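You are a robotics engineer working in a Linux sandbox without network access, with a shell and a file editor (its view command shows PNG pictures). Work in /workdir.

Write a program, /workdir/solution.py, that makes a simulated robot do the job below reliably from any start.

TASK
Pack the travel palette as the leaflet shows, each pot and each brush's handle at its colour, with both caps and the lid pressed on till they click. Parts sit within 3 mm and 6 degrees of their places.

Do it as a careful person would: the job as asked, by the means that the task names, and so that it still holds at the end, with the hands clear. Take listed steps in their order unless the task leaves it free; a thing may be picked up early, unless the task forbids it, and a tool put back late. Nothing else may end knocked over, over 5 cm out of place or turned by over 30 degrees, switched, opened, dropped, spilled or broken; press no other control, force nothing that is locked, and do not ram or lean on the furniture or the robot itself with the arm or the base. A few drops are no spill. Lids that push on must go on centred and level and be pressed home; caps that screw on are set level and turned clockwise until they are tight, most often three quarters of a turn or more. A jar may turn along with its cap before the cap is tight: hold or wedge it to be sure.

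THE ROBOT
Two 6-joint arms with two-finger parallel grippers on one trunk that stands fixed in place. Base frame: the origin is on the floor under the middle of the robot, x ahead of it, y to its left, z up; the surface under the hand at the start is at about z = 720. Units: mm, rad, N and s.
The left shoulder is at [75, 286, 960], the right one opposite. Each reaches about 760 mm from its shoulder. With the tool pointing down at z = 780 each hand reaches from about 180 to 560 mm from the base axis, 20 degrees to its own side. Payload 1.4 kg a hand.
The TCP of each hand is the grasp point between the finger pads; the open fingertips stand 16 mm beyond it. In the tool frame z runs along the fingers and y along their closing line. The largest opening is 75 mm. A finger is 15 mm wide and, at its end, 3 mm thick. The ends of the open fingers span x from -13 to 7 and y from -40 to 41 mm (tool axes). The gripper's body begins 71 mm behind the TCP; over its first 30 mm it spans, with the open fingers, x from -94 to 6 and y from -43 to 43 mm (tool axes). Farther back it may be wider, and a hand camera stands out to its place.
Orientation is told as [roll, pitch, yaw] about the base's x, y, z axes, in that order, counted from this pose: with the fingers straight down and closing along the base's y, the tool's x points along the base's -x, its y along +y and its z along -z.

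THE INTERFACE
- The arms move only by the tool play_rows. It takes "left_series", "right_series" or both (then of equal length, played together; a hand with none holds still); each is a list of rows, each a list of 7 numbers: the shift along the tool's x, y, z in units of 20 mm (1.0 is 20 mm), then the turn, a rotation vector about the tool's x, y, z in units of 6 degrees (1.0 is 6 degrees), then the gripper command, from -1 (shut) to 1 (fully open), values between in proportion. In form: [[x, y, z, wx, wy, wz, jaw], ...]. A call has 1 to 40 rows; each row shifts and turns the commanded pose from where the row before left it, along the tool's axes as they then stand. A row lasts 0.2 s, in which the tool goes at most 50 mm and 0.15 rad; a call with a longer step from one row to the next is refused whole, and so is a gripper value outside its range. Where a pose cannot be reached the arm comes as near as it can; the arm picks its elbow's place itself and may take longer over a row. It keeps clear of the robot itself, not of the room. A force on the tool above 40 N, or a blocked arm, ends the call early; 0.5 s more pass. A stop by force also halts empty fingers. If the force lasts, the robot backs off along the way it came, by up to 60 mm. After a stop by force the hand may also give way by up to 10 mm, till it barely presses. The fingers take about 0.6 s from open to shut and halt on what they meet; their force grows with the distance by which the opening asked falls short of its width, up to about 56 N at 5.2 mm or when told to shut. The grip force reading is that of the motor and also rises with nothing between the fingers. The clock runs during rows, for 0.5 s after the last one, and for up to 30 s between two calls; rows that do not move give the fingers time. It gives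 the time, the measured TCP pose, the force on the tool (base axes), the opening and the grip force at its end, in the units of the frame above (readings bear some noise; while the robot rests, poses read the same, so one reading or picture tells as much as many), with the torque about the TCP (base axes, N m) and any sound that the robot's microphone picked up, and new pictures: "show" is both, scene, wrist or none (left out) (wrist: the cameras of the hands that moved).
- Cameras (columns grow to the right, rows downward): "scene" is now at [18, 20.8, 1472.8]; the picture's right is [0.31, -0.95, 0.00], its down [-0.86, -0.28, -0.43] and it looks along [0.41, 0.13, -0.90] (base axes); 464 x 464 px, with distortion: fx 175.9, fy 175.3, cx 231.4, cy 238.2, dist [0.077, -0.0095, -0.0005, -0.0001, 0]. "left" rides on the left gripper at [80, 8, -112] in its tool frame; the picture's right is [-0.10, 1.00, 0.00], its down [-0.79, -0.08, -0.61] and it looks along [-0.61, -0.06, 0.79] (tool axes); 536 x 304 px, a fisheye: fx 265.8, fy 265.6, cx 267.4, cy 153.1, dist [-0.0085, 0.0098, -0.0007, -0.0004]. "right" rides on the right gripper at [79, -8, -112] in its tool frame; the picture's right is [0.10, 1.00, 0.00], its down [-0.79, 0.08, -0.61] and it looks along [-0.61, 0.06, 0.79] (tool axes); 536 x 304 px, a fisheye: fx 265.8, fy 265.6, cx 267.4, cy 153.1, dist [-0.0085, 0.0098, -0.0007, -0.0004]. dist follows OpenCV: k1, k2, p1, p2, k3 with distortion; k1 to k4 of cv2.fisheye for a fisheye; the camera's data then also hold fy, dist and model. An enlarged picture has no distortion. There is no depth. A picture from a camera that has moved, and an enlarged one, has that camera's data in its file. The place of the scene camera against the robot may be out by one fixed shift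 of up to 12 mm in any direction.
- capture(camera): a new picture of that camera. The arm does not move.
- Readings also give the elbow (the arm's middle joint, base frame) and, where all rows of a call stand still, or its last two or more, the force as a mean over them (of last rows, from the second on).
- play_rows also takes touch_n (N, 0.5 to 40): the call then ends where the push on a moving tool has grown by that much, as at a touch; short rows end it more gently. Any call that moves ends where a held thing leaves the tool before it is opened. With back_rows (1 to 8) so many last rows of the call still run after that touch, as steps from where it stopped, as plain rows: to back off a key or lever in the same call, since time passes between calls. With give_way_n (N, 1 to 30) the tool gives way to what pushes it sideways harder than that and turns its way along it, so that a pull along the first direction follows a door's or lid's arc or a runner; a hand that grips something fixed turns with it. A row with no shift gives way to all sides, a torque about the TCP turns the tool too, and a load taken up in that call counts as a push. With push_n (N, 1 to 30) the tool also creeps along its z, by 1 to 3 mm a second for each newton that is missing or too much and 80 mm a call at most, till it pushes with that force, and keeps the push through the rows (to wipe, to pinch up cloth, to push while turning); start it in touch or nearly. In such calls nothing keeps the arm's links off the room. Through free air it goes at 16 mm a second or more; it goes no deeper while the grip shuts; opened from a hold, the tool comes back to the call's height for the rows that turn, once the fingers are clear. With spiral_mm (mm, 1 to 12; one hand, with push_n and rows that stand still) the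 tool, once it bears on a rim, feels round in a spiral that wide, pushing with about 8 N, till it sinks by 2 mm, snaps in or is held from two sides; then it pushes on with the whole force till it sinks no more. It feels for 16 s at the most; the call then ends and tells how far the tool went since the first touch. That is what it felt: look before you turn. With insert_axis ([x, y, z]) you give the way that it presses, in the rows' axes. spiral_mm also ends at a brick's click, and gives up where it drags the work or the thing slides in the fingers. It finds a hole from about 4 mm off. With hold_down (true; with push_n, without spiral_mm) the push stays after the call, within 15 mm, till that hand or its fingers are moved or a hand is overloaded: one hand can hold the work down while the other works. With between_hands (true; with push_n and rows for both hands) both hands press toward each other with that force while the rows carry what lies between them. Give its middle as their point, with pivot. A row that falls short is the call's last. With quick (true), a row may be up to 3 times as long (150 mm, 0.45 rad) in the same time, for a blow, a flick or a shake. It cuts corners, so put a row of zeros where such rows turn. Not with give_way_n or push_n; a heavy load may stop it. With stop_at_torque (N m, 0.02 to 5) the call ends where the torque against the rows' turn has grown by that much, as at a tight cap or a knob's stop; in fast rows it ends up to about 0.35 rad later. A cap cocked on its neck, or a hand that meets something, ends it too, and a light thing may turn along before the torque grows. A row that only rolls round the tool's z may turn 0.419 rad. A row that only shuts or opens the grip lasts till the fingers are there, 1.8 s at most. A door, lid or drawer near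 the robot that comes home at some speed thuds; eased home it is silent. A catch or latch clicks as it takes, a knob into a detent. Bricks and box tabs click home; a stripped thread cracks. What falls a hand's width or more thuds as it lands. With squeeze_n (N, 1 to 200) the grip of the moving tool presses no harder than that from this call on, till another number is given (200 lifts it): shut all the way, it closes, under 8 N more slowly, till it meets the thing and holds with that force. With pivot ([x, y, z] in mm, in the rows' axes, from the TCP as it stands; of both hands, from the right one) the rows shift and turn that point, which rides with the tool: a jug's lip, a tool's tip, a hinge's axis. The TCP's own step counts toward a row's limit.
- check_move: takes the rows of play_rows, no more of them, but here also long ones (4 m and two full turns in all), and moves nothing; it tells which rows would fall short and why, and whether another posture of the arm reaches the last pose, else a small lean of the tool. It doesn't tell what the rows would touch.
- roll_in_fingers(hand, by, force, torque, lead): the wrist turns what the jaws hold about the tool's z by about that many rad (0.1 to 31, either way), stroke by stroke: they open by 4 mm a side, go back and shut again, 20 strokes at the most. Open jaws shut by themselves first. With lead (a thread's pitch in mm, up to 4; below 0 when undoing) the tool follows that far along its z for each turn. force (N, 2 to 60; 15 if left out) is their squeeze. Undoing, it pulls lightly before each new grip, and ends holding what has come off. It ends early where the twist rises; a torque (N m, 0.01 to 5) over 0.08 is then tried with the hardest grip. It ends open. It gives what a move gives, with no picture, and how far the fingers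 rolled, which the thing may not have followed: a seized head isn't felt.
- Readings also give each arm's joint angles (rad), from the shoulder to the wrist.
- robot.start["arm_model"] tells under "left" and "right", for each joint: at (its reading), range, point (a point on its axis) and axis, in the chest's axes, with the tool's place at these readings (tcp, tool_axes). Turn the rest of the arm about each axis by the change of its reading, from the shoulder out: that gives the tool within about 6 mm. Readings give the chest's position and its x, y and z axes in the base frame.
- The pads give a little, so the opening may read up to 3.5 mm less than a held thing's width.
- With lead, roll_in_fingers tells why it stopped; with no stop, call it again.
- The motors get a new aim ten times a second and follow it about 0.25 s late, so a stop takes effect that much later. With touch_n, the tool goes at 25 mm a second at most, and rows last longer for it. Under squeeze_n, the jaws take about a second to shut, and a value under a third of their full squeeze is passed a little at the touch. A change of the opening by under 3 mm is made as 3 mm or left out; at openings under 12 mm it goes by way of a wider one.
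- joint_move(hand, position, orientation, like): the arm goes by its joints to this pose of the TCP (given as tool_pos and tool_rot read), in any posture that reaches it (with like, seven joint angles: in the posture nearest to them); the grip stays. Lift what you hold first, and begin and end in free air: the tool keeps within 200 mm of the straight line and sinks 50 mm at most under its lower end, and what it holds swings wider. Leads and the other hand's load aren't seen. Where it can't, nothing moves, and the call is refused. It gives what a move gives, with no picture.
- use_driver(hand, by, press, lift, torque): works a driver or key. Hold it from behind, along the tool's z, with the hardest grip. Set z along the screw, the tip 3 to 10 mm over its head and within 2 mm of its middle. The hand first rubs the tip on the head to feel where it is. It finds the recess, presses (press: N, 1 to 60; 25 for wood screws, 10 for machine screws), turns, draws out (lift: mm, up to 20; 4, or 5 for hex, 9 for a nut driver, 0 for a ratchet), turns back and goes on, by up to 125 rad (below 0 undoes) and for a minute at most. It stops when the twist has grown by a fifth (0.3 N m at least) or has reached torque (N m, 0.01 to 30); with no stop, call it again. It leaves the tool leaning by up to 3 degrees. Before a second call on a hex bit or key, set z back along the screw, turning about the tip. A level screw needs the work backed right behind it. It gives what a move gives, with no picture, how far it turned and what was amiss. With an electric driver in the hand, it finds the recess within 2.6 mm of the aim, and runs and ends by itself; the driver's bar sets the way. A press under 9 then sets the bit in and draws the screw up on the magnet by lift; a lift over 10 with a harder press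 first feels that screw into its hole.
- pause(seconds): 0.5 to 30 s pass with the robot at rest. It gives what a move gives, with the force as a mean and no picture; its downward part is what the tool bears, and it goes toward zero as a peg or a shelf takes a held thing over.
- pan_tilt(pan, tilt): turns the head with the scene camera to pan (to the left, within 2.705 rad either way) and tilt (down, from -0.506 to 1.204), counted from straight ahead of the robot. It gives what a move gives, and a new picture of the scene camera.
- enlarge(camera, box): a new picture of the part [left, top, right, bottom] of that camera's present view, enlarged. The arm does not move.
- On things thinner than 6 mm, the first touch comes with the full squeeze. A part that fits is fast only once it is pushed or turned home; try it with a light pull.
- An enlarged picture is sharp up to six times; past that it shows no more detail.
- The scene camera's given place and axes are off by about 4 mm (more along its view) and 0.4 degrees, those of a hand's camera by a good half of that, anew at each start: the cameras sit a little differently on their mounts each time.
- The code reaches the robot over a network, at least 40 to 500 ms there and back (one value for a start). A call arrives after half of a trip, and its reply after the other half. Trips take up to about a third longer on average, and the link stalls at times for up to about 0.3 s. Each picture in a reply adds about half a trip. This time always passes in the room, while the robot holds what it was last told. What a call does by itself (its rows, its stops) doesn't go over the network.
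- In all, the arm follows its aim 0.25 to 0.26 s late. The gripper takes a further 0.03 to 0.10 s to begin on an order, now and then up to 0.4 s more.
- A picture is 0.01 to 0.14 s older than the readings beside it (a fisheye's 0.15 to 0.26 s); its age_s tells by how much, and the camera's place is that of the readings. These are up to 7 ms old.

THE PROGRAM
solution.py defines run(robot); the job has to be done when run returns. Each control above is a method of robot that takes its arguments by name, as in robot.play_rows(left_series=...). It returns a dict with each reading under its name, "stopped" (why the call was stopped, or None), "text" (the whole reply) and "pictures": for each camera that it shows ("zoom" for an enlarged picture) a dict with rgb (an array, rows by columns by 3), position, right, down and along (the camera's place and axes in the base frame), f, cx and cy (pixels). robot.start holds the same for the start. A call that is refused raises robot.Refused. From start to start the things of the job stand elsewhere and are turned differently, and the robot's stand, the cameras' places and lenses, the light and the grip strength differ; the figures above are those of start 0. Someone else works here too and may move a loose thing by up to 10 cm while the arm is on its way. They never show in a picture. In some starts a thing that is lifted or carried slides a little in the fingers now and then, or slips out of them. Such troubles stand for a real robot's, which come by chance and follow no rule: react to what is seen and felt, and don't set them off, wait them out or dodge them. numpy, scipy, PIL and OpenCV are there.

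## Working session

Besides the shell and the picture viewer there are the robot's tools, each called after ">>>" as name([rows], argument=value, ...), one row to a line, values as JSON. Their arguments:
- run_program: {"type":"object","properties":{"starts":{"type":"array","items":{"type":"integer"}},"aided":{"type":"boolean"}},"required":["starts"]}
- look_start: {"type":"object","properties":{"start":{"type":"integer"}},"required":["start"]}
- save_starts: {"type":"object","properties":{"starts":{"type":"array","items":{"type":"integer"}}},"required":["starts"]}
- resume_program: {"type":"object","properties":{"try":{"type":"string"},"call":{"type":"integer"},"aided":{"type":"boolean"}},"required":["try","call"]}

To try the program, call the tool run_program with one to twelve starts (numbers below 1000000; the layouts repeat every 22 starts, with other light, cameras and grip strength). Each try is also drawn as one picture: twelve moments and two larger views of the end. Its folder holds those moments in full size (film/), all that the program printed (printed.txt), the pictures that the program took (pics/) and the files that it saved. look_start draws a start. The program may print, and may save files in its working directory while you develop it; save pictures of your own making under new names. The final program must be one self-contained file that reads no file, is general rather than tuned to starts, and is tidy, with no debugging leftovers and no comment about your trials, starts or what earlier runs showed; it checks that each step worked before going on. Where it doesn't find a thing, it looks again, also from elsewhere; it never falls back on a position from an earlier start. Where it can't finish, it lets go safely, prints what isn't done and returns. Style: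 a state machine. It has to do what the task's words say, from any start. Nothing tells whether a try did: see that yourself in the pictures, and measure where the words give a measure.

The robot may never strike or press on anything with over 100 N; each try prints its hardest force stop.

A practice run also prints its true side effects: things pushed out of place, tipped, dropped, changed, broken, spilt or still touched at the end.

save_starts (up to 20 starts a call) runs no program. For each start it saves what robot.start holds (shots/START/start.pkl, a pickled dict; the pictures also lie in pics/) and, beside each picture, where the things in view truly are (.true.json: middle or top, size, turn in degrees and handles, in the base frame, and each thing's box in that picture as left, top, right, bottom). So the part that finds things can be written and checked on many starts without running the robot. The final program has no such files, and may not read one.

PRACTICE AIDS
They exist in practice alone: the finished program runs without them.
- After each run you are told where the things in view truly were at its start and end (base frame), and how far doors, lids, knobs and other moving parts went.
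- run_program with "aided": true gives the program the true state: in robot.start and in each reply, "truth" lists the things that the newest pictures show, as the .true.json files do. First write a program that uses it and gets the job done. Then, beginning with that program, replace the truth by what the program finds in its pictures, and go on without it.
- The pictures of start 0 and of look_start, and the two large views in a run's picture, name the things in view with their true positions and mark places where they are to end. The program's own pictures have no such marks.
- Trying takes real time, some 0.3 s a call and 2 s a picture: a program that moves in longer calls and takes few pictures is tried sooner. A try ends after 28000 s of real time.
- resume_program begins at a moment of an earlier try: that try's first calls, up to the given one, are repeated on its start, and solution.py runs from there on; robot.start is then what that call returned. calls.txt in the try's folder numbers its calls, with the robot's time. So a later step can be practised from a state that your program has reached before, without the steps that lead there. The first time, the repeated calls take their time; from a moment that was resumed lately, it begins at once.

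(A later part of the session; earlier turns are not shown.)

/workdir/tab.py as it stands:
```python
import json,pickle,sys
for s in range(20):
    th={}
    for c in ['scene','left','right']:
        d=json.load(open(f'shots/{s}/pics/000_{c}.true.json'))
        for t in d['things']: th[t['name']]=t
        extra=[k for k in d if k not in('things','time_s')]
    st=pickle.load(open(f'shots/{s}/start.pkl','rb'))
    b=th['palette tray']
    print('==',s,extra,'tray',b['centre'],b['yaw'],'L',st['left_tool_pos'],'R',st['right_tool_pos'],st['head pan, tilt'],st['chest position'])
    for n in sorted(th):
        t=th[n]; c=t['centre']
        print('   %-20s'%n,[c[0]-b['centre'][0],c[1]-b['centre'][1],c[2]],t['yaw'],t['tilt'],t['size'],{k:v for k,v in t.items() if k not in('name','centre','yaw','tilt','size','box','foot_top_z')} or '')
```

View /workdir/pics/scenes.png

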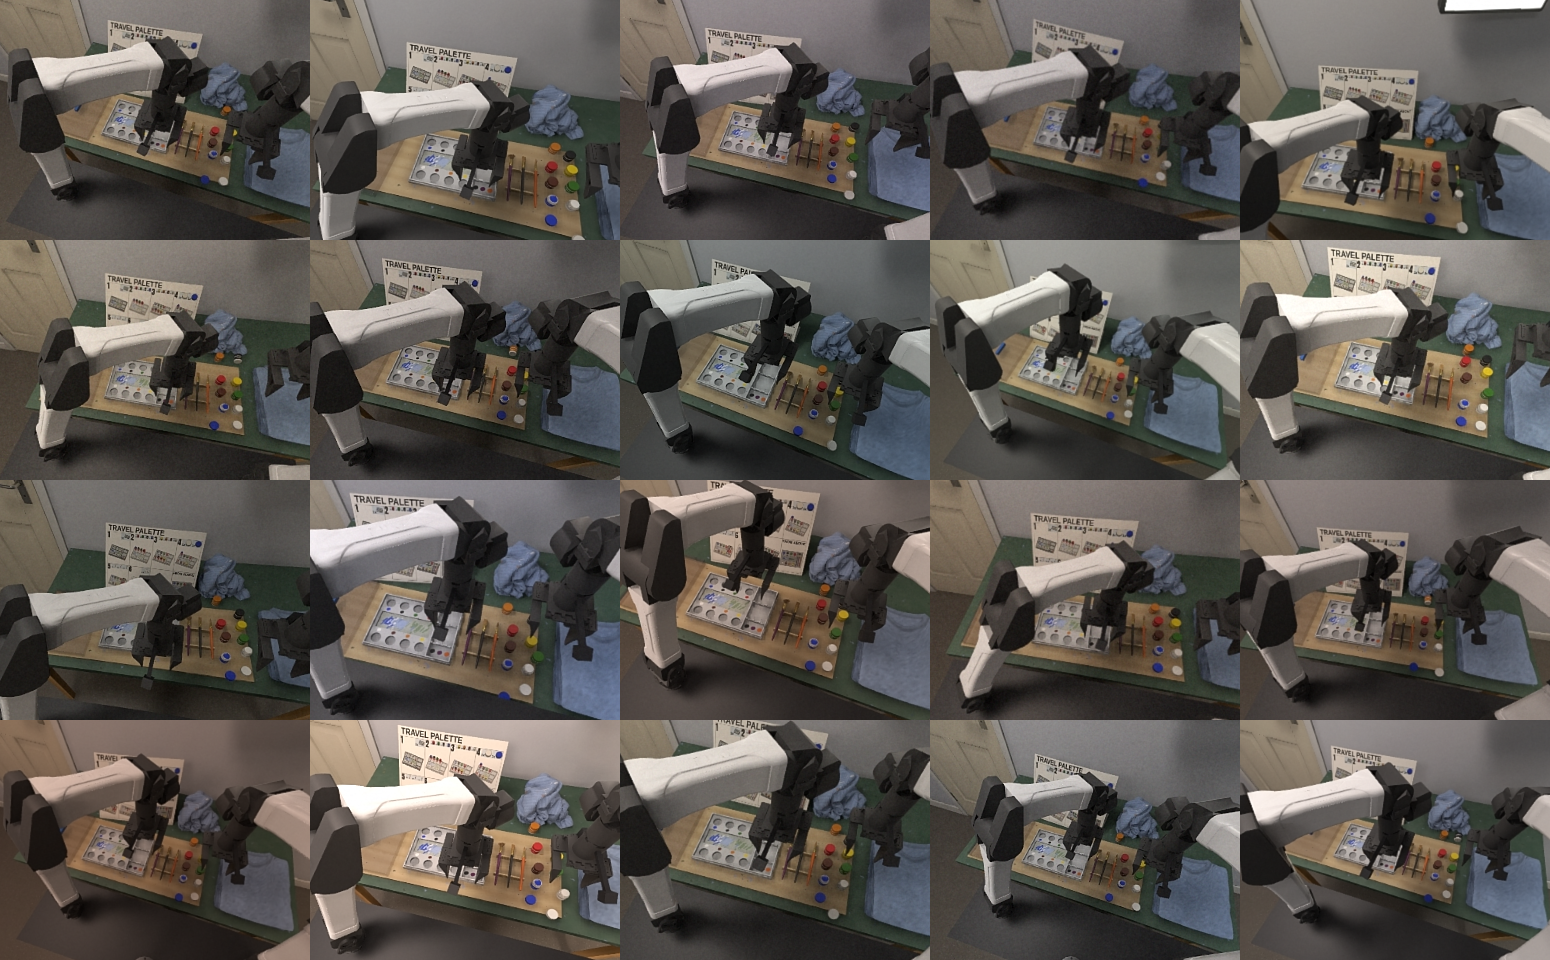

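View /workdir/pics/w0.png

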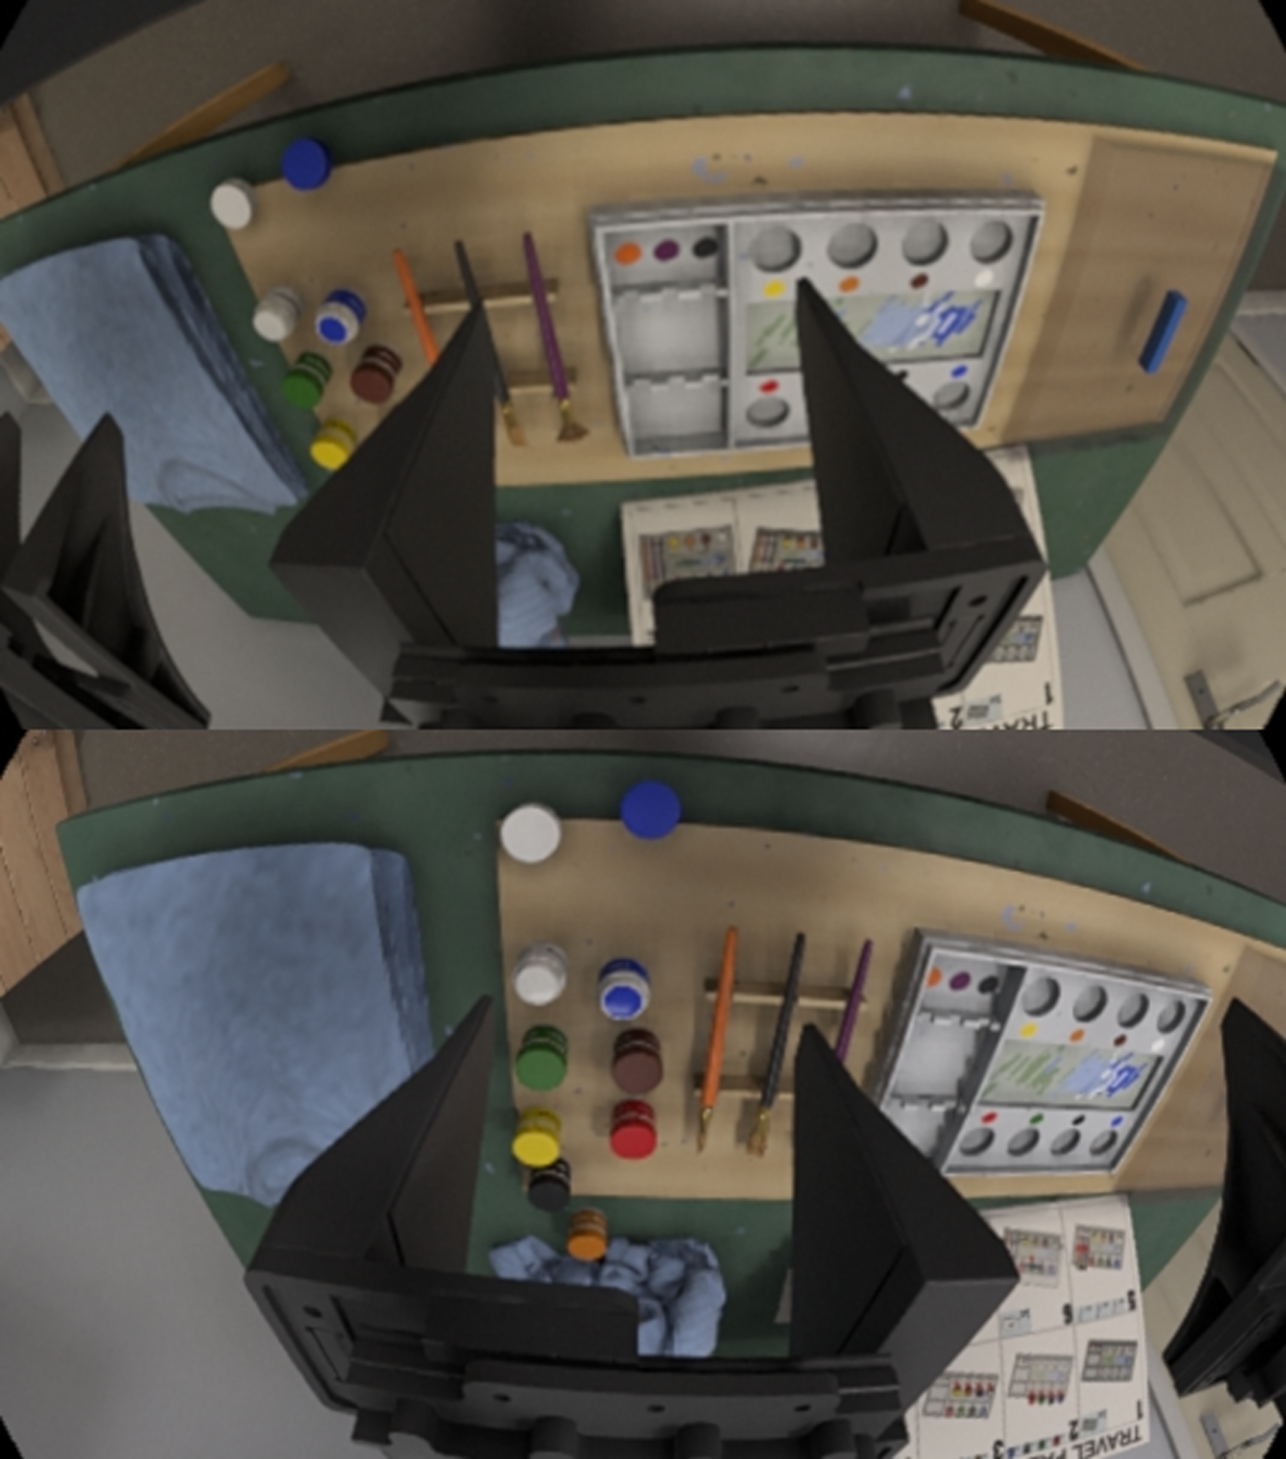

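```bash
cd /workdir; sed -i "s/b=th\['palette tray'\]/b=th.get('palette tray') or th['palette board']/" tab.py; python3 tab.py | tail -n +188 | grep -v -e 'brush' -e ' -90.0 0 ' ; python3 tab.py | grep '=='; python3 tab.py | grep brush | sort | uniq -c
```

```text
== 11 [] tray [365.0, 230.0, 742.0] -90.0 L [264.3, 61.6, 994.7] R [295.0, -156.7, 998.7] [0.248, 1.096] [-0.0, -0.0, 960.0]
   blue pot cap         [-171.0, -351.0, 733.0] -93.0 26 [35.0, 35.0, 12.0] 
   lemon yellow pot     [36.0, -412.0, 747.0] -165.0 0 [35.0, 35.0, 37.0] 
   raw sienna pot       [153.0, -315.0, 747.0] 166.0 0 [35.0, 35.0, 37.0] 
   sap green pot        [-17.0, -437.0, 747.0] 0.0 0 [35.0, 35.0, 37.0] 
   travel palette lid   [0.0, 315.0, 753.0] 0.0 0 [318.0, 223.0, 48.0] 
== 12 [] tray [415.0, 280.0, 742.0] -90.0 L [354.7, 171.8, 947.3] R [315.8, -104.6, 968.3] [0.337, 1.121] [0.1, -0.0, 960.0]
   blue pot cap         [-147.0, -356.0, 735.0] -40.0 0 [35.0, 35.0, 12.0] 
   burnt sienna pot     [46.0, -354.0, 747.0] 60.0 0 [35.0, 35.0, 37.0] 
   cadmium red pot      [106.0, -335.0, 747.0] 109.0 0 [35.0, 35.0, 37.0] 
   lamp black pot       [142.0, -414.0, 747.0] 164.0 0 [35.0, 35.0, 37.0] 
   lemon yellow pot     [82.0, -423.0, 747.0] 39.0 0 [35.0, 35.0, 37.0] 
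   raw sienna pot       [190.0, -333.0, 738.0] -170.0 0 [35.0, 35.0, 37.0] 
   travel palette lid   [0.0, 315.0, 753.0] 0.0 0 [318.0, 223.0, 48.0] 
== 13 [] tray [415.0, 80.0, 742.0] -90.0 L [270.5, -34.4, 948.6] R [261.9, -294.2, 1007.3] [0.168, 1.093] [-0.1, -0.1, 959.9]
   lamp black pot       [119.0, -415.0, 747.0] 95.0 0 [35.0, 35.0, 37.0] 
   raw sienna pot       [128.0, -332.0, 747.0] -91.0 0 [35.0, 35.0, 37.0] 
   travel palette lid   [0.0, 315.0, 753.0] 0.0 0 [318.0, 223.0, 48.0] 
== 14 [] tray [415.0, 230.0, 742.0] -90.0 L [316.0, 110.3, 947.0] R [299.3, -145.6, 1010.2] [0.183, 1.075] [0.0, -0.1, 960.1]
   blue pot cap         [-169.0, -314.0, 734.0] -173.0 29 [35.0, 35.0, 12.0] 
   raw sienna pot       [204.0, -356.0, 737.0] -89.0 89 [35.0, 35.0, 37.0] 
   travel palette lid   [0.0, 315.0, 753.0] 0.0 0 [318.0, 223.0, 48.0] 
   white pot cap        [-172.0, -423.0, 732.0] 19.0 25 [35.0, 35.0, 12.0] 
== 15 [] tray [415.0, 280.0, 742.0] -90.0 L [307.6, 127.6, 985.3] R [308.6, -124.6, 969.7] [0.311, 1.122] [-0.1, 0.1, 960.0]
   blue pot cap         [-154.0, -347.0, 735.0] -42.0 0 [35.0, 35.0, 12.0] 
   lamp black pot       [155.0, -424.0, 747.0] 18.0 0 [35.0, 35.0, 37.0] 
   raw sienna pot       [151.0, -355.0, 747.0] 75.0 0 [35.0, 35.0, 37.0] 
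   travel palette lid   [0.0, 315.0, 753.0] 0.0 0 [318.0, 223.0, 48.0] 
== 16 [] tray [465.0, 130.0, 742.0] -90.0 L [269.2, 42.9, 947.7] R [323.2, -226.6, 947.0] [0.236, 1.096] [-0.0, -0.2, 959.8]
   blue pot cap         [-126.0, -332.0, 735.0] 6.0 0 [35.0, 35.0, 12.0] 
   cadmium red pot      [92.0, -336.0, 747.0] 96.0 0 [35.0, 35.0, 37.0] 
   raw sienna pot       [201.0, -322.0, 738.0] 124.0 0 [35.0, 35.0, 37.0] 
   titanium white pot   [-82.0, -438.0, 745.0] -179.0 0 [34.0, 34.0, 33.0] 
   travel palette lid   [0.0, 315.0, 753.0] 0.0 0 [318.0, 223.0, 48.0] 
   white pot cap        [-162.0, -406.0, 735.0] -1.0 0 [35.0, 35.0, 12.0] 
== 0 [] tray [465.0, 180.0, 742.0] -90.0 L [263.5, 66.0, 998.6] R [285.7, -172.8, 1000.1] [0.314, 1.122] [0.0, -0.1, 960.1]
== 1 [] tray [415.0, 80.0, 742.0] -90.0 L [273.0, 10.1, 947.7] R [273.1, -283.0, 997.1] [0.225, 1.007] [0.1, -0.2, 960.0]
== 2 [] tray [415.0, 130.0, 742.0] -90.0 L [272.2, 22.5, 978.7] R [334.8, -270.2, 995.0] [0.253, 1.119] [-0.1, -0.1, 960.0]
== 3 [] tray [465.0, 130.0, 742.0] -90.0 L [268.3, 53.6, 990.7] R [320.6, -229.2, 947.2] [0.232, 1.105] [0.1, 0.1, 959.9]
== 4 [] tray [515.0, 230.0, 742.0] -90.0 L [317.3, 102.8, 947.5] R [359.6, -162.6, 947.1] [0.162, 0.88] [0.0, -0.1, 960.0]
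== 5 [] tray [415.0, 80.0, 742.0] -90.0 L [272.5, -17.4, 948.0] R [293.5, -323.2, 1016.5] [0.176, 1.103] [0.1, 0.1, 960.1]
== 6 [] tray [465.0, 230.0, 742.0] -90.0 L [267.1, 61.7, 992.2] R [302.4, -140.4, 987.7] [0.251, 1.087] [0.1, -0.0, 960.1]
== 7 [] tray [415.0, 280.0, 742.0] -90.0 L [307.8, 128.7, 980.0] R [314.7, -110.4, 947.4] [0.387, 1.089] [-0.1, 0.2, 960.1]
== 8 [] tray [465.0, 280.0, 742.0] -90.0 L [302.7, 140.9, 1018.7] R [313.2, -112.6, 984.4] [0.351, 1.094] [-0.1, -0.0, 960.0]
== 9 [] tray [415.0, 130.0, 742.0] -90.0 L [269.7, 45.9, 947.7] R [327.0, -262.4, 1024.8] [0.239, 1.143] [-0.0, 0.1, 959.9]
== 10 [] tray [515.0, 80.0, 742.0] -90.0 L [272.2, 12.3, 948.0] R [273.0, -283.2, 1001.4] [0.143, 0.986] [0.1, 0.0, 960.0]
== 11 [] tray [365.0, 230.0, 742.0] -90.0 L [264.3, 61.6, 994.7] R [295.0, -156.7, 998.7] [0.248, 1.096] [-0.0, -0.0, 960.0]
== 12 [] tray [415.0, 280.0, 742.0] -90.0 L [354.7, 171.8, 947.3] R [315.8, -104.6, 968.3] [0.337, 1.121] [0.1, -0.0, 960.0]
== 13 [] tray [415.0, 80.0, 742.0] -90.0 L [270.5, -34.4, 948.6] R [261.9, -294.2, 1007.3] [0.168, 1.093] [-0.1, -0.1, 959.9]
== 14 [] tray [415.0, 230.0, 742.0] -90.0 L [316.0, 110.3, 947.0] R [299.3, -145.6, 1010.2] [0.183, 1.075] [0.0, -0.1, 960.1]
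== 15 [] tray [415.0, 280.0, 742.0] -90.0 L [307.6, 127.6, 985.3] R [308.6, -124.6, 969.7] [0.311, 1.122] [-0.1, 0.1, 960.0]
== 16 [] tray [465.0, 130.0, 742.0] -90.0 L [269.2, 42.9, 947.7] R [323.2, -226.6, 947.0] [0.236, 1.096] [-0.0, -0.2, 959.8]
     17    fan blender brush    [-8.0, -199.0, 749.0] -90.0 90 [31.0, 11.0, 195.0] 
     17    sable brush          [-7.0, -291.0, 749.0] -90.0 90 [11.0, 11.0, 195.0] 
     16    short flat brush     [-7.0, -246.0, 749.0] -90.0 90 [14.0, 11.0, 195.0] 
      1    short flat brush     [-8.0, -246.0, 749.0] -90.0 90 [14.0, 11.0, 195.0] Traceback (most recent call last):
  File "/workdir/tab.py", line 9, in <module>
    b=th.get('palette tray') or th['palette board']
                                ~~^^^^^^^^^^^^^^^^^
KeyError: 'palette board'
Traceback (most recent call last):
  File "/workdir/tab.py", line 9, in <module>
    b=th.get('palette tray') or th['palette board']
                                ~~^^^^^^^^^^^^^^^^^
KeyError: 'palette board'
Traceback (most recent call last):
  File "/workdir/tab.py", line 9, in <module>
    b=th.get('palette tray') or th['palette board']
                                ~~^^^^^^^^^^^^^^^^^
KeyError: 'palette board'
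```

```bash
cd /workdir; python3 -c "
import cv2,numpy as np
ims=[cv2.imread(f'shots/{s}/pics/000_left.png')[0:230,130:536] for s in range(20)]
g=np.vstack([np.hstack(ims[i*4:i*4+4]) for i in range(5)])
cv2.imwrite('pics/lefts.png',g)
"
```

```text
(no output)
```

View /workdir/pics/lefts.png

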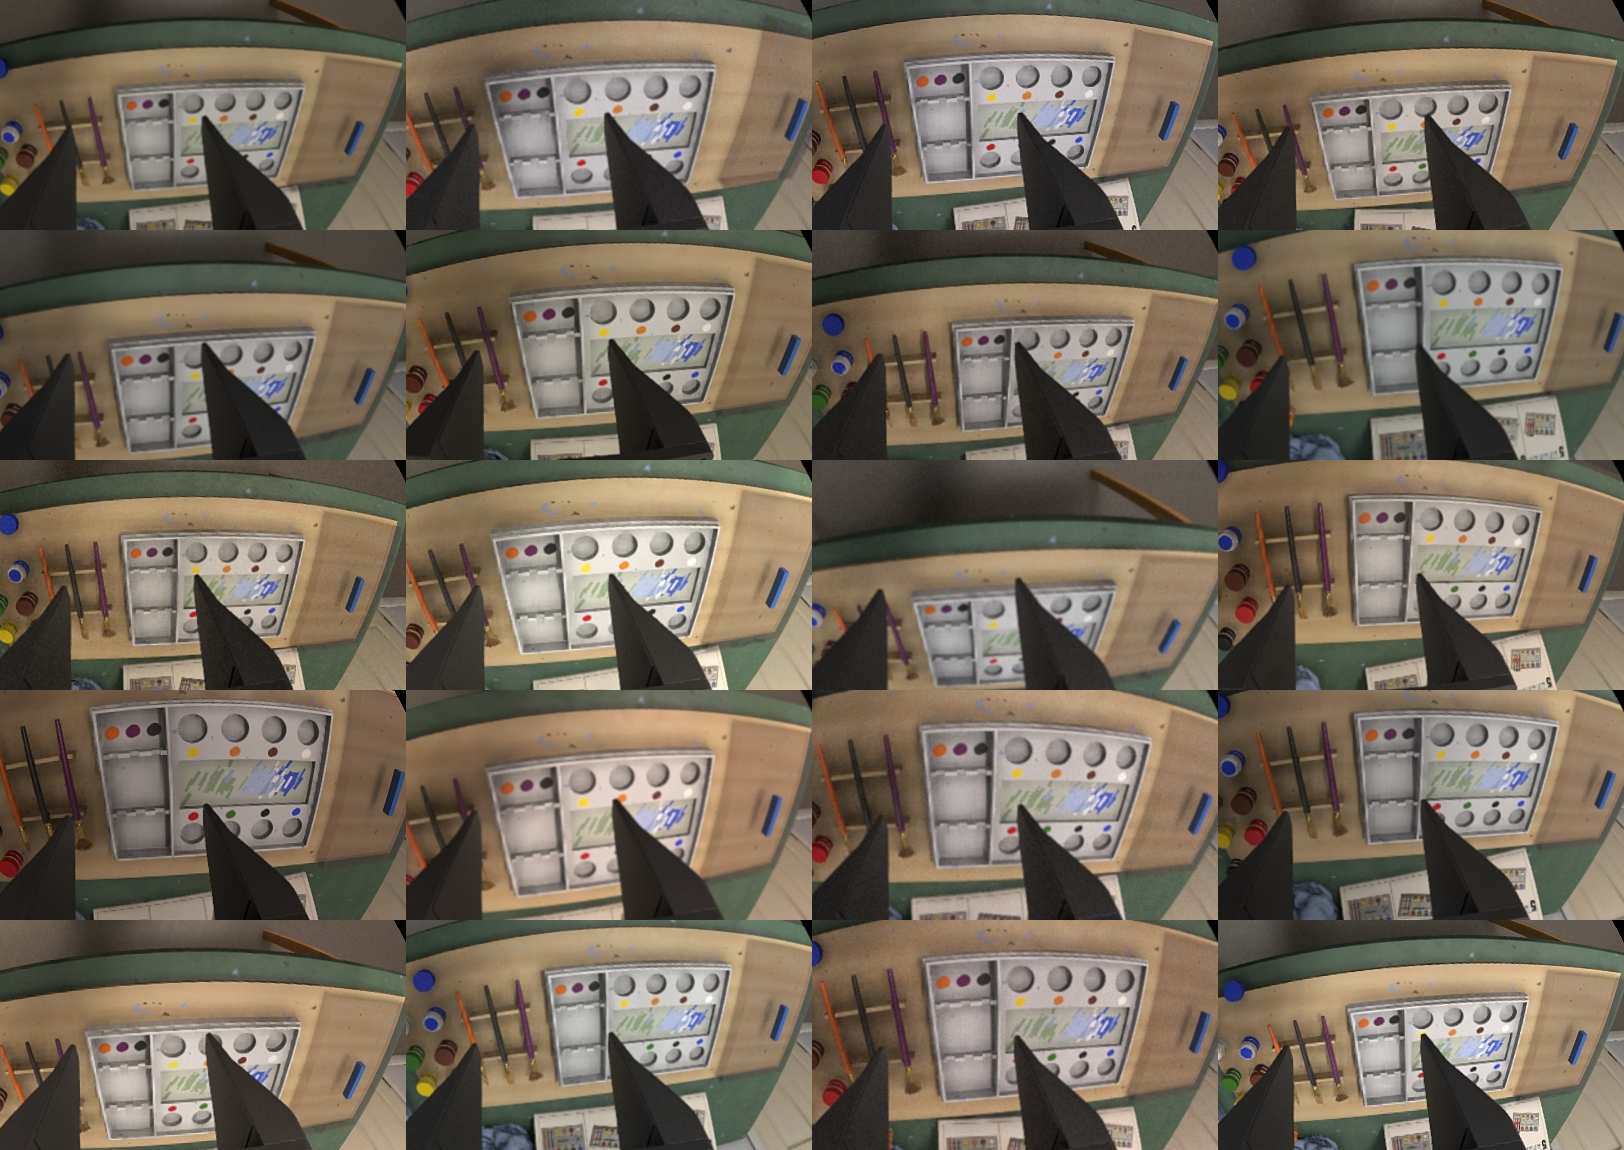

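>>> save_starts(starts=[20,21,22,23,44])

```text
shots/20: start.pkl, pics/000_scene.true.json, pics/000_right.true.json, pics/000_left.true.json
shots/21: start.pkl, pics/000_scene.true.json, pics/000_right.true.json, pics/000_left.true.json
shots/22: start.pkl, pics/000_scene.true.json, pics/000_right.true.json, pics/000_left.true.json
shots/23: start.pkl, pics/000_scene.true.json, pics/000_right.true.json, pics/000_left.true.json
shots/44: start.pkl, pics/000_scene.true.json, pics/000_right.true.json, pics/000_left.true.json
```

```bash
cd /workdir; cat > tab.py <<'E'
import json,pickle,sys
for s in [int(a) for a in sys.argv[1:]]:
    th={}
    for c in ['scene','left','right']:
        d=json.load(open(f'shots/{s}/pics/000_{c}.true.json'))
        for t in d['things']: th[t['name']]=t
    st=pickle.load(open(f'shots/{s}/start.pkl','rb'))
    b=th.get('palette tray') or th.get('palette board')
    if b is None:
        x=th['sable brush']['centre']; b={'centre':[x[0]+7,x[1]+291,0],'yaw':None}
    print('==',s,'tray',b['centre'],b['yaw'],'L',st['left_tool_pos'],'R',st['right_tool_pos'],st['head pan, tilt'],len(th),[round(st['pictures'][c]['f']) for c in ['scene','left','right']],st['pictures']['scene']['rgb'].shape)
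    for n in sorted(th):
        t=th[n]; c=t['centre']
        if t['yaw']==-90 and (t['tilt']==0 or 'brush' in n): continue
        print('   %-20s'%n,[c[0]-b['centre'][0],c[1]-b['centre'][1],c[2]],t['yaw'],t['tilt'],t['size'])
E
python3 tab.py 17 18 19 20 21 22 23 44 0 1
```

```text
== 17 tray [415.0, 230.0, 0] None L [264.9, 65.0, 1006.5] R [360.3, -159.1, 946.9] [0.281, 1.147] 15 [210, 266, 266] (464, 464, 3)
   folded blue t-shirt  [36.0, -639.0, 729.0] -91.0 0 [286.0, 372.0, 20.0]
   raw sienna pot       [164.0, -354.0, 747.0] -152.0 0 [35.0, 35.0, 37.0]
   travel palette lid   [0.0, 315.0, 753.0] 0.0 0 [318.0, 223.0, 48.0]
   white pot cap        [-174.0, -398.0, 732.0] 102.0 21 [35.0, 35.0, 12.0]
== 18 tray [415.0, 230.0, 742.0] -90.0 L [322.3, 89.9, 947.4] R [299.1, -147.1, 978.4] [0.333, 1.131] 16 [162, 266, 266] (464, 464, 3)
   blue pot cap         [-143.0, -306.0, 735.0] -99.0 0 [35.0, 35.0, 12.0]
   cadmium red pot      [76.0, -330.0, 747.0] 175.0 0 [35.0, 35.0, 37.0]
   lamp black pot       [128.0, -430.0, 747.0] -123.0 0 [35.0, 35.0, 37.0]
   raw sienna pot       [202.0, -280.0, 738.0] 142.0 0 [35.0, 35.0, 37.0]
   travel palette lid   [0.0, 315.0, 753.0] 0.0 0 [318.0, 223.0, 48.0]
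   white pot cap        [-147.0, -428.0, 735.0] 56.0 0 [35.0, 35.0, 12.0]
== 19 tray [465.0, 230.0, 0] None L [255.4, 97.1, 1012.3] R [378.6, -202.7, 946.4] [0.314, 1.108] 15 [166, 266, 266] (464, 464, 3)
   blue pot cap         [-171.0, -340.0, 733.0] 90.0 25 [35.0, 35.0, 12.0]
   cadmium red pot      [71.0, -355.0, 747.0] 8.0 0 [35.0, 35.0, 37.0]
   folded blue t-shirt  [36.0, -639.0, 729.0] -91.0 0 [286.0, 372.0, 20.0]
   lamp black pot       [206.0, -421.0, 737.0] -93.0 89 [35.0, 35.0, 37.0]
   raw sienna pot       [196.0, -346.0, 738.0] -153.0 0 [35.0, 35.0, 37.0]
   titanium white pot   [-73.0, -413.0, 745.0] -164.0 0 [34.0, 34.0, 33.0]
   travel palette lid   [0.0, 315.0, 753.0] 0.0 0 [318.0, 223.0, 48.0]
== 20 tray [365.0, 280.0, 742.0] -90.0 L [354.8, 171.7, 947.2] R [316.7, -102.0, 947.4] [0.37, 1.091] 16 [192, 266, 266] (464, 464, 3)
   blue pot cap         [-170.0, -340.0, 733.0] -60.0 27 [35.0, 35.0, 12.0]
   lamp black pot       [142.0, -418.0, 747.0] -89.0 0 [35.0, 35.0, 37.0]
   raw sienna pot       [203.0, -343.0, 737.0] 84.0 89 [35.0, 35.0, 37.0]
   travel palette lid   [0.0, 315.0, 753.0] 0.0 0 [318.0, 223.0, 48.0]
== 21 tray [465.0, 130.0, 742.0] -90.0 L [271.0, 31.7, 948.1] R [361.0, -257.9, 947.8] [0.302, 1.098] 16 [164, 266, 266] (464, 464, 3)
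   blue pot cap         [-127.0, -311.0, 735.0] -157.0 0 [35.0, 35.0, 12.0]
   lamp black pot       [154.0, -417.0, 747.0] 163.0 0 [35.0, 35.0, 37.0]
   raw sienna pot       [204.0, -337.0, 738.0] -13.0 0 [35.0, 35.0, 37.0]
   travel palette lid   [0.0, 315.0, 753.0] 0.0 0 [318.0, 223.0, 48.0]
   white pot cap        [-126.0, -401.0, 735.0] -157.0 0 [35.0, 35.0, 12.0]
== 22 tray [465.0, 180.0, 0] None L [260.2, 77.7, 997.6] R [380.5, -284.8, 946.9] [0.321, 1.105] 15 [232, 266, 266] (464, 464, 3)
   blue pot cap         [-173.0, -346.0, 732.0] 1.0 22 [35.0, 35.0, 12.0]
   cobalt blue pot      [-55.0, -357.0, 745.0] -118.0 0 [34.0, 34.0, 33.0]
   folded blue t-shirt  [36.0, -639.0, 729.0] -91.0 0 [286.0, 372.0, 20.0]
   lemon yellow pot     [75.0, -419.0, 747.0] -73.0 0 [35.0, 35.0, 37.0]
   raw sienna pot       [208.0, -382.0, 738.0] -172.0 0 [35.0, 35.0, 37.0]
   travel palette lid   [0.0, 315.0, 753.0] 0.0 0 [318.0, 223.0, 48.0]
   white pot cap        [-158.0, -417.0, 735.0] 139.0 0 [35.0, 35.0, 12.0]
== 23 tray [415.0, 80.0, 742.0] -90.0 L [273.0, -7.4, 948.0] R [289.8, -330.9, 1008.0] [0.215, 1.129] 16 [215, 266, 266] (464, 464, 3)
   raw sienna pot       [154.0, -358.0, 747.0] -173.0 0 [35.0, 35.0, 37.0]
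   travel palette lid   [-26.0, 356.0, 752.0] -4.0 3 [318.0, 223.0, 48.0]
   white pot cap        [-174.0, -426.0, 732.0] -152.0 22 [35.0, 35.0, 12.0]
== 44 tray [465.0, 180.0, 742.0] -90.0 L [318.6, 96.9, 947.2] R [308.8, -247.0, 947.2] [0.372, 1.016] 16 [162, 266, 266] (464, 464, 3)
   blue pot cap         [-173.0, -346.0, 732.0] 1.0 22 [35.0, 35.0, 12.0]
   cobalt blue pot      [-55.0, -357.0, 745.0] -118.0 0 [34.0, 34.0, 33.0]
   lemon yellow pot     [75.0, -419.0, 747.0] -73.0 0 [35.0, 35.0, 37.0]
   raw sienna pot       [208.0, -382.0, 738.0] -172.0 0 [35.0, 35.0, 37.0]
   travel palette lid   [0.0, 315.0, 753.0] 0.0 0 [318.0, 223.0, 48.0]
   white pot cap        [-158.0, -417.0, 735.0] 139.0 0 [35.0, 35.0, 12.0]
== 0 tray [465.0, 180.0, 742.0] -90.0 L [263.5, 66.0, 998.6] R [285.7, -172.8, 1000.1] [0.314, 1.122] 16 [176, 266, 266] (464, 464, 3)
   blue pot cap         [-173.0, -346.0, 732.0] 1.0 22 [35.0, 35.0, 12.0]
   cobalt blue pot      [-55.0, -357.0, 745.0] -118.0 0 [34.0, 34.0, 33.0]
   lemon yellow pot     [75.0, -419.0, 747.0] -73.0 0 [35.0, 35.0, 37.0]
   raw sienna pot       [208.0, -382.0, 738.0] -172.0 0 [35.0, 35.0, 37.0]
   travel palette lid   [0.0, 315.0, 753.0] 0.0 0 [318.0, 223.0, 48.0]
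   white pot cap        [-158.0, -417.0, 735.0] 139.0 0 [35.0, 35.0, 12.0]
== 1 tray [415.0, 80.0, 742.0] -90.0 L [273.0, 10.1, 947.7] R [273.1, -283.0, 997.1] [0.225, 1.007] 16 [214, 266, 266] (464, 464, 3)
   raw sienna pot       [154.0, -358.0, 747.0] -173.0 0 [35.0, 35.0, 37.0]
   travel palette lid   [-26.0, 356.0, 752.0] -4.0 3 [318.0, 223.0, 48.0]
   white pot cap        [-174.0, -426.0, 732.0] -152.0 22 [35.0, 35.0, 12.0]
```

```bash
cd /workdir; cat > solution.py <<'E'
import numpy as np, cv2, pickle
from scipy.spatial.transform import Rotation as Rot
R0=np.diag([-1.,1,-1])
def rot(rpy): return Rot.from_euler('xyz',rpy).as_matrix()@R0
def save(n,p):
    cv2.imwrite(n+'.png',p['rgb'][:,:,::-1]); pickle.dump(p,open(n+'.pkl','wb'))
def run(robot):
    s=robot.start
    print({k:v for k,v in s.items() if k not in('pictures','arm_model','text','truth')})
    r=robot.joint_move(hand='left',position=[200,480,1000],orientation=[0,0,0]); print(r['text'])
    r=robot.joint_move(hand='right',position=[200,-480,1000],orientation=[0,0,0]); print(r['text'])
    r=robot.pan_tilt(pan=0.25,tilt=0.85); print(r['text']); p=r['pictures']['scene']; save('a_scene',p)
    from pprint import pprint
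    def proj(p,X):
        d=np.array(X)-p['position']; v=np.array([d@p['right'],d@p['down'],d@p['along']])
        uv,_=cv2.projectPoints(v[None],np.zeros(3),np.zeros(3),np.array([[p['f'],0,p['cx']],[0,p['fy'],p['cy']],[0,0,1]]),p['dist']); return uv.ravel()
    for n,X,h in [('leaf',[720,180,860],60),('leafa',[720,260,900],30),('leafb',[720,100,900],30),('leafc',[700,260,790],30),('leafd',[700,100,790],30),('tray',[465,180,745],45),('lid',[465,495,745],45),('pots',[465,-160,745],55)]:
        u,v=proj(p,X)
        r=robot.enlarge(camera='scene',box=[int(u-h),int(v-h),int(u+h),int(v+h)]); z=r['pictures']['zoom']; save('z_'+n,z)
        print(n,{k:(v.shape if k=='rgb' else v) for k,v in z.items()}, r['text'], list(r))
E
```

```text
(no output)
```

>>> run_program(starts=[0], aided=true)

```text
start 0: the program ran to its end; ended at 10 s after 11 calls; force stops 0; side effects: none; picture: runs/004_start0/film.png
truly, at the start (base frame, mm): cobalt blue pot middle [410.0, -177.0, 745.0], turned -118.0 degrees; lamp black pot middle [595.0, -232.0, 747.0], turned -90.0 degrees; sap green pot middle [465.0, -232.0, 747.0], turned -90.0 degrees; cadmium red pot middle [530.0, -165.0, 747.0], turned -90.0 degrees; titanium white pot middle [400.0, -232.0, 745.0], turned -90.0 degrees; burnt sienna pot middle [465.0, -165.0, 747.0], turned -90.0 degrees; raw sienna pot middle [673.0, -202.0, 738.0], turned -172.0 degrees; lemon yellow pot middle [540.0, -239.0, 747.0], turned -73.0 degrees; short flat brush middle [458.0, -66.0, 749.0], turned -90.0 degrees; fan blender brush middle [457.0, -19.0, 749.0], turned -90.0 degrees; sable brush middle [458.0, -111.0, 749.0], turned -90.0 degrees; blue pot cap middle [292.0, -166.0, 732.0], turned 1.0 degrees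; white pot cap middle [307.0, -237.0, 735.0], turned 139.0 degrees; travel palette lid middle [465.0, 495.0, 753.0], turned 0.0 degrees; palette tray middle [465.0, 180.0, 742.0], turned -90.0 degrees; palette board middle [465.0, 180.0, 735.0], turned -90.0 degrees
truly, at the end (base frame, mm): cobalt blue pot middle [410.0, -177.0, 745.0], turned -118.0 degrees; lamp black pot middle [595.0, -232.0, 747.0], turned -90.0 degrees; sap green pot middle [465.0, -232.0, 747.0], turned -90.0 degrees; cadmium red pot middle [530.0, -165.0, 747.0], turned -90.0 degrees; titanium white pot middle [400.0, -232.0, 745.0], turned -90.0 degrees; burnt sienna pot middle [465.0, -165.0, 747.0], turned -90.0 degrees; raw sienna pot middle [673.0, -202.0, 738.0], turned -172.0 degrees; lemon yellow pot middle [540.0, -239.0, 747.0], turned -73.0 degrees; short flat brush middle [458.0, -66.0, 749.0], turned -90.0 degrees; fan blender brush middle [457.0, -19.0, 749.0], turned -90.0 degrees; sable brush middle [458.0, -111.0, 749.0], turned -90.0 degrees; blue pot cap middle [292.0, -166.0, 732.0], turned 1.0 degrees; white pot cap middle [307.0, -237.0, 735.0], turned 139.0 degrees; travel palette lid middle [465.0, 495.0, 753.0], turned 0.0 degrees; folded blue t-shirt middle [484.0, -464.0, 749.0], turned -89.0 degrees; folded blue t-shirt middle [501.0, -459.0, 729.0], turned -91.0 degrees
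an f, cx and cy of its own ['stopped', 'text', '7.76 times; it has an f, cx and cy of its own', 'truth', 'pictures']
leafb {'position': array([  38.2,   21.3, 1493.9]), 'right': array([ 0.246 , -0.9693,  0.    ]), 'down': array([-0.7285, -0.1849, -0.6597]), 'along': array([ 0.6394,  0.1623, -0.7516]), 'f': 1365.1, 'cx': 96.3, 'cy': 418.5, 'age_s': 0.03, 'rgb': (464, 464, 3)} 7.76 times; it has an f, cx and cy of its own ['stopped', 'text', '7.76 times; it has an f, cx and cy of its own', 'truth', 'pictures']
leafc {'position': array([  38.2,   21.3, 1493.9]), 'right': array([ 0.246 , -0.9693,  0.    ]), 'down': array([-0.7285, -0.1849, -0.6597]), 'along': array([ 0.6394,  0.1623, -0.7516]), 'f': 1361.6, 'cx': 327.2, 'cy': 318.1, 'age_s': 0.048, 'rgb': (464, 464, 3)} 7.74 times; it has an f, cx and cy of its own ['stopped', 'text', '7.74 times; it has an f, cx and cy of its own', 'truth', 'pictures']
leafd {'position': array([  38.2,   21.3, 1493.9]), 'right': array([ 0.246 , -0.9693,  0.    ]), 'down': array([-0.7285, -0.1849, -0.6597]), 'along': array([ 0.6394,  0.1623, -0.7516]), 'f': 1359.9, 'cx': 112.1, 'cy': 279.5, 'age_s': 0.047, 'rgb': (464, 464, 3)} 7.73 times; it has an f, cx and cy of its own ['stopped', 'text', '7.73 times; it has an f, cx and cy of its own', 'truth', 'pictures']
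tray {'position': array([  38.2,   21.3, 1493.9]), 'right': array([ 0.246 , -0.9693,  0.    ]), 'down': array([-0.7285, -0.1849, -0.6597]), 'along': array([ 0.6394,  0.1623, -0.7516]), 'f': 912.8, 'cx': 284.9, 'cy': 74.0, 'age_s': 0.033, 'rgb': (464, 464, 3)} 5.19 times; it has an f, cx and cy of its own ['stopped', 'text', '5.19 times; it has an f, cx and cy of its own', 'truth', 'pictures']
lid {'position': array([  38.2,   21.3, 1493.9]), 'right': array([ 0.246 , -0.9693,  0.    ]), 'down': array([-0.7285, -0.1849, -0.6597]), 'along': array([ 0.6394,  0.1623, -0.7516]), 'f': 911.2, 'cx': 582.2, 'cy': 140.8, 'age_s': 0.032, 'rgb': (464, 464, 3)} 5.18 times; it has an f, cx and cy of its own ['stopped', 'text', '5.18 times; it has an f, cx and cy of its own', 'truth', 'pictures']
pots {'position': array([  38.2,   21.3, 1493.9]), 'right': array([ 0.246 , -0.9693,  0.    ]), 'down': array([-0.7285, -0.1849, -0.6597]), 'along': array([ 0.6394,  0.1623, -0.7516]), 'f': 755.5, 'cx': -25.1, 'cy': 35.1, 'age_s': 0.028, 'rgb': (464, 464, 3)} 4.30 times; it has an f, cx and cy of its own ['stopped', 'text', '4.30 times; it has an f, cx and cy of its own', 'truth', 'pictures']
```

```bash
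cd /workdir/runs/004_start0; ls -R . | head -60; head -c 3500 printed.txt; cat calls.txt; python3 -c "
import cv2,numpy as np
r=lambda n:cv2.imread(n+'.png')
cv2.imwrite('/workdir/pics/leaf.png',cv2.resize(np.vstack([np.hstack([r('z_leafa'),r('z_leafb')]),np.hstack([r('z_leafc'),r('z_leafd')])]),None,fx=1.5,fy=1.5,interpolation=cv2.INTER_CUBIC))
cv2.imwrite('/workdir/pics/oth.png',np.vstack([np.hstack([r('a_scene'),r('z_leaf'),r('z_leaf')]),np.hstack([r('z_lid'),r('z_tray'),r('z_pots')])]))
"
```

```text
.:
a_scene.pkl
a_scene.png
calls.txt
film
film.png
pics
printed.txt
solution.py
z_leaf.pkl
z_leaf.png
z_leafa.pkl
z_leafa.png
z_leafb.pkl
z_leafb.png
z_leafc.pkl
z_leafc.png
z_leafd.pkl
z_leafd.png
z_lid.pkl
z_lid.png
z_pots.pkl
z_pots.png
z_tray.pkl
z_tray.png

./film:
00_0s.png
01_0s.png
02_0s.png
03_5s.png
04_5s.png
05_5s.png
06_5s.png
07_5s.png
08_5s.png
09_10s.png
10_10s.png
11_10s.png

./pics:
000_left.json
000_left.png
000_right.json
000_right.png
000_scene.json
000_scene.png
003_scene.json
003_scene.png
004_zoom.json
004_zoom.png
005_zoom.json
005_zoom.png
006_zoom.json
006_zoom.png
007_zoom.json
007_zoom.png
008_zoom.json
008_zoom.png
009_zoom.json
{'stopped': None, 'time_s': 0.0, 'left_tool_pos': [263.5, 66.0, 998.6], 'left_tool_rot': [-0.011, 0.005, -0.004], 'left_contact_force': [-0.1, 0.5, -0.2], 'left_moment': [0.0, -0.06, -0.02], 'left_opening': 75.0, 'left_grip_force': 0.2, 'left_joint angles': [0.752, 0.265, 0.0, 1.452, 1.422, 1.56, 0.749], 'left_elbow': [125.1, 238.8, 1215.0], 'right_tool_pos': [285.7, -172.8, 1000.1], 'right_tool_rot': [0.007, 0.0, -0.002], 'right_contact_force': [0.3, -0.2, -0.2], 'right_moment': [-0.02, 0.03, -0.02], 'right_opening': 75.0, 'right_grip_force': 0.1, 'right_joint angles': [0.438, 0.098, 0.0, 1.644, 1.398, 1.566, 0.438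], 'right_elbow': [100.9, -281.1, 1222.9], 'chest position': [0.0, -0.1, 960.1], 'chest axes': [[1.0, 0.0, 0.0], [0.0, 1.0, 0.0], [0.0, 0.0, 1.0]], 'head pan, tilt': [0.314, 1.122]}
time_s: 1.9
left_tool_pos: [201.1, 483.2, 1000.2]
left_tool_rot: [0.012, 0.002, -0.002]
left_contact_force: [1.2, -0.4, 0.1]
left_moment: [0.07, 0.01, 0.05]
left_opening: 75.0
left_grip_force: 0.2
left_joint angles: [-0.773, -0.051, 0.0, 1.794, 1.389, 1.581, -0.775]
left_elbow: [64.9, 305.1, 1224.0]
right_tool_pos: [285.8, -172.9, 1000.1]
right_tool_rot: [0.007, 0.0, -0.002]
right_contact_force: [0.6, -0.4, 0.2]
right_moment: [0.03, 0.0, 0.03]
right_opening: 75.0
right_grip_force: 0.1
right_joint angles: [0.436, 0.098, 0.0, 1.644, 1.398, 1.566, 0.438]
right_elbow: [100.9, -281.1, 1222.9]
chest position: [0.0, -0.1, 960.1]
chest axes: [[1.0, 0.0001, 0.0], [-0.0001, 1.0, 0.0], [0.0, 0.0, 1.0]]
head pan, tilt: [0.314, 1.122]
time_s: 3.8
left_tool_pos: [201.4, 482.9, 1000.1]
left_tool_rot: [0.012, 0.002, -0.002]
left_contact_force: [0.4, 0.4, 0.7]
left_moment: [0.03, -0.02, -0.01]
left_opening: 75.0
left_grip_force: 0.1
left_joint angles: [-0.773, -0.051, 0.0, 1.796, 1.389, 1.58, -0.775]
left_elbow: [64.9, 305.1, 1224.0]
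right_tool_pos: [201.7, -482.2, 1000.0]
right_tool_rot: [-0.009, 0.0, 0.0]
right_contact_force: [1.8, 0.1, 0.8]
right_moment: [-0.01, -0.01, -0.05]
right_opening: 75.0
right_grip_force: 0.1
right_joint angles: [-0.771, -0.051, 0.0, 1.794, 1.391, 1.576, -0.771]
right_elbow: [65.2, -305.0, 1223.7]
chest position: [0.0, -0.1, 960.1]
chest axes: [[1.0, -0.0001, 0.0], [0.0001, 1.0, 0.0], [0.0, 0.0, 1.0]]
head pan, tilt: [0.314, 1.122]
time_s: 5.3
left_tool_pos: [201.3, 482.9, 1000.1]
left_tool_rot: [0.012, 0.002, -0.002]
left_contact_force: [0.5, 0.6, 0.0]
left_moment: [0.06, 0.02, 0.02]
left_opening: 75.0
left_grip_force: 0.1
left_joint angles: [-0.773, -0.051, 0.0, 1.796, 1.389, 1.58, -0.775]
left_elbow: [64.9, 305.1, 1224.0]
right_tool_pos: [201.7, -482.3, 1000.0]
right_tool_rot: [-0.009, 0.0, 0.0]
right_contact_force: [1.0, -1.2, 0.4]
right_moment: [-0.03, 0.0, -0.01]
right_opening: 75.0
right_grip_force: 0.0
right_joint angles: [-0.771, -0.049, 0.0, 1.794, 1.391, 1.578, -0.771]
right_elbow: [65.2, -305.0, 1223.7]
chest position: [0.0, -0.1, 960.1]
chest axes: [[1.0, 0.0, 0.0], [0.0, 1.0, 0.0], [0.0, 0.0, 1.0]]
head pan, tilt: [0.248, 0.85]
leaf {'position': array([  38.2,   21.3, 1493.9]), 'right': array([ 0.246 , -0.9693,  0.    ]), 'down': array([-0.7285, -0.1849, -0.6597]), 'along': array([ 0.6394,  0.1623, -0.7516]), 'f': 685.6, 'cx': 222.2, 'cy': 308.8, 'age_s': 0.035, 'rgb': (464, 464, 3)} 3.90 times; it has an f, cx and cy of its own ['stopped', 'text', '3.90 times; it has an f, cx and cy of its own', 'truth', 'pictures']
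leafa {'position': array([  38.2,   21.3, 1493.9]), 'right': array([ 0.246 , -0.9693,  0.    ]), 'down': ar1 1.9 s joint_move
2 3.8 s joint_move
3 5.3 s pan_tilt
4 5.8 s enlarge
5 6.4 s enlarge
6 6.9 s enlarge
7 7.5 s enlarge
8 8.0 s enlarge
9 8.5 s enlarge
10 9.1 s enlarge
11 9.6 s enlarge
```

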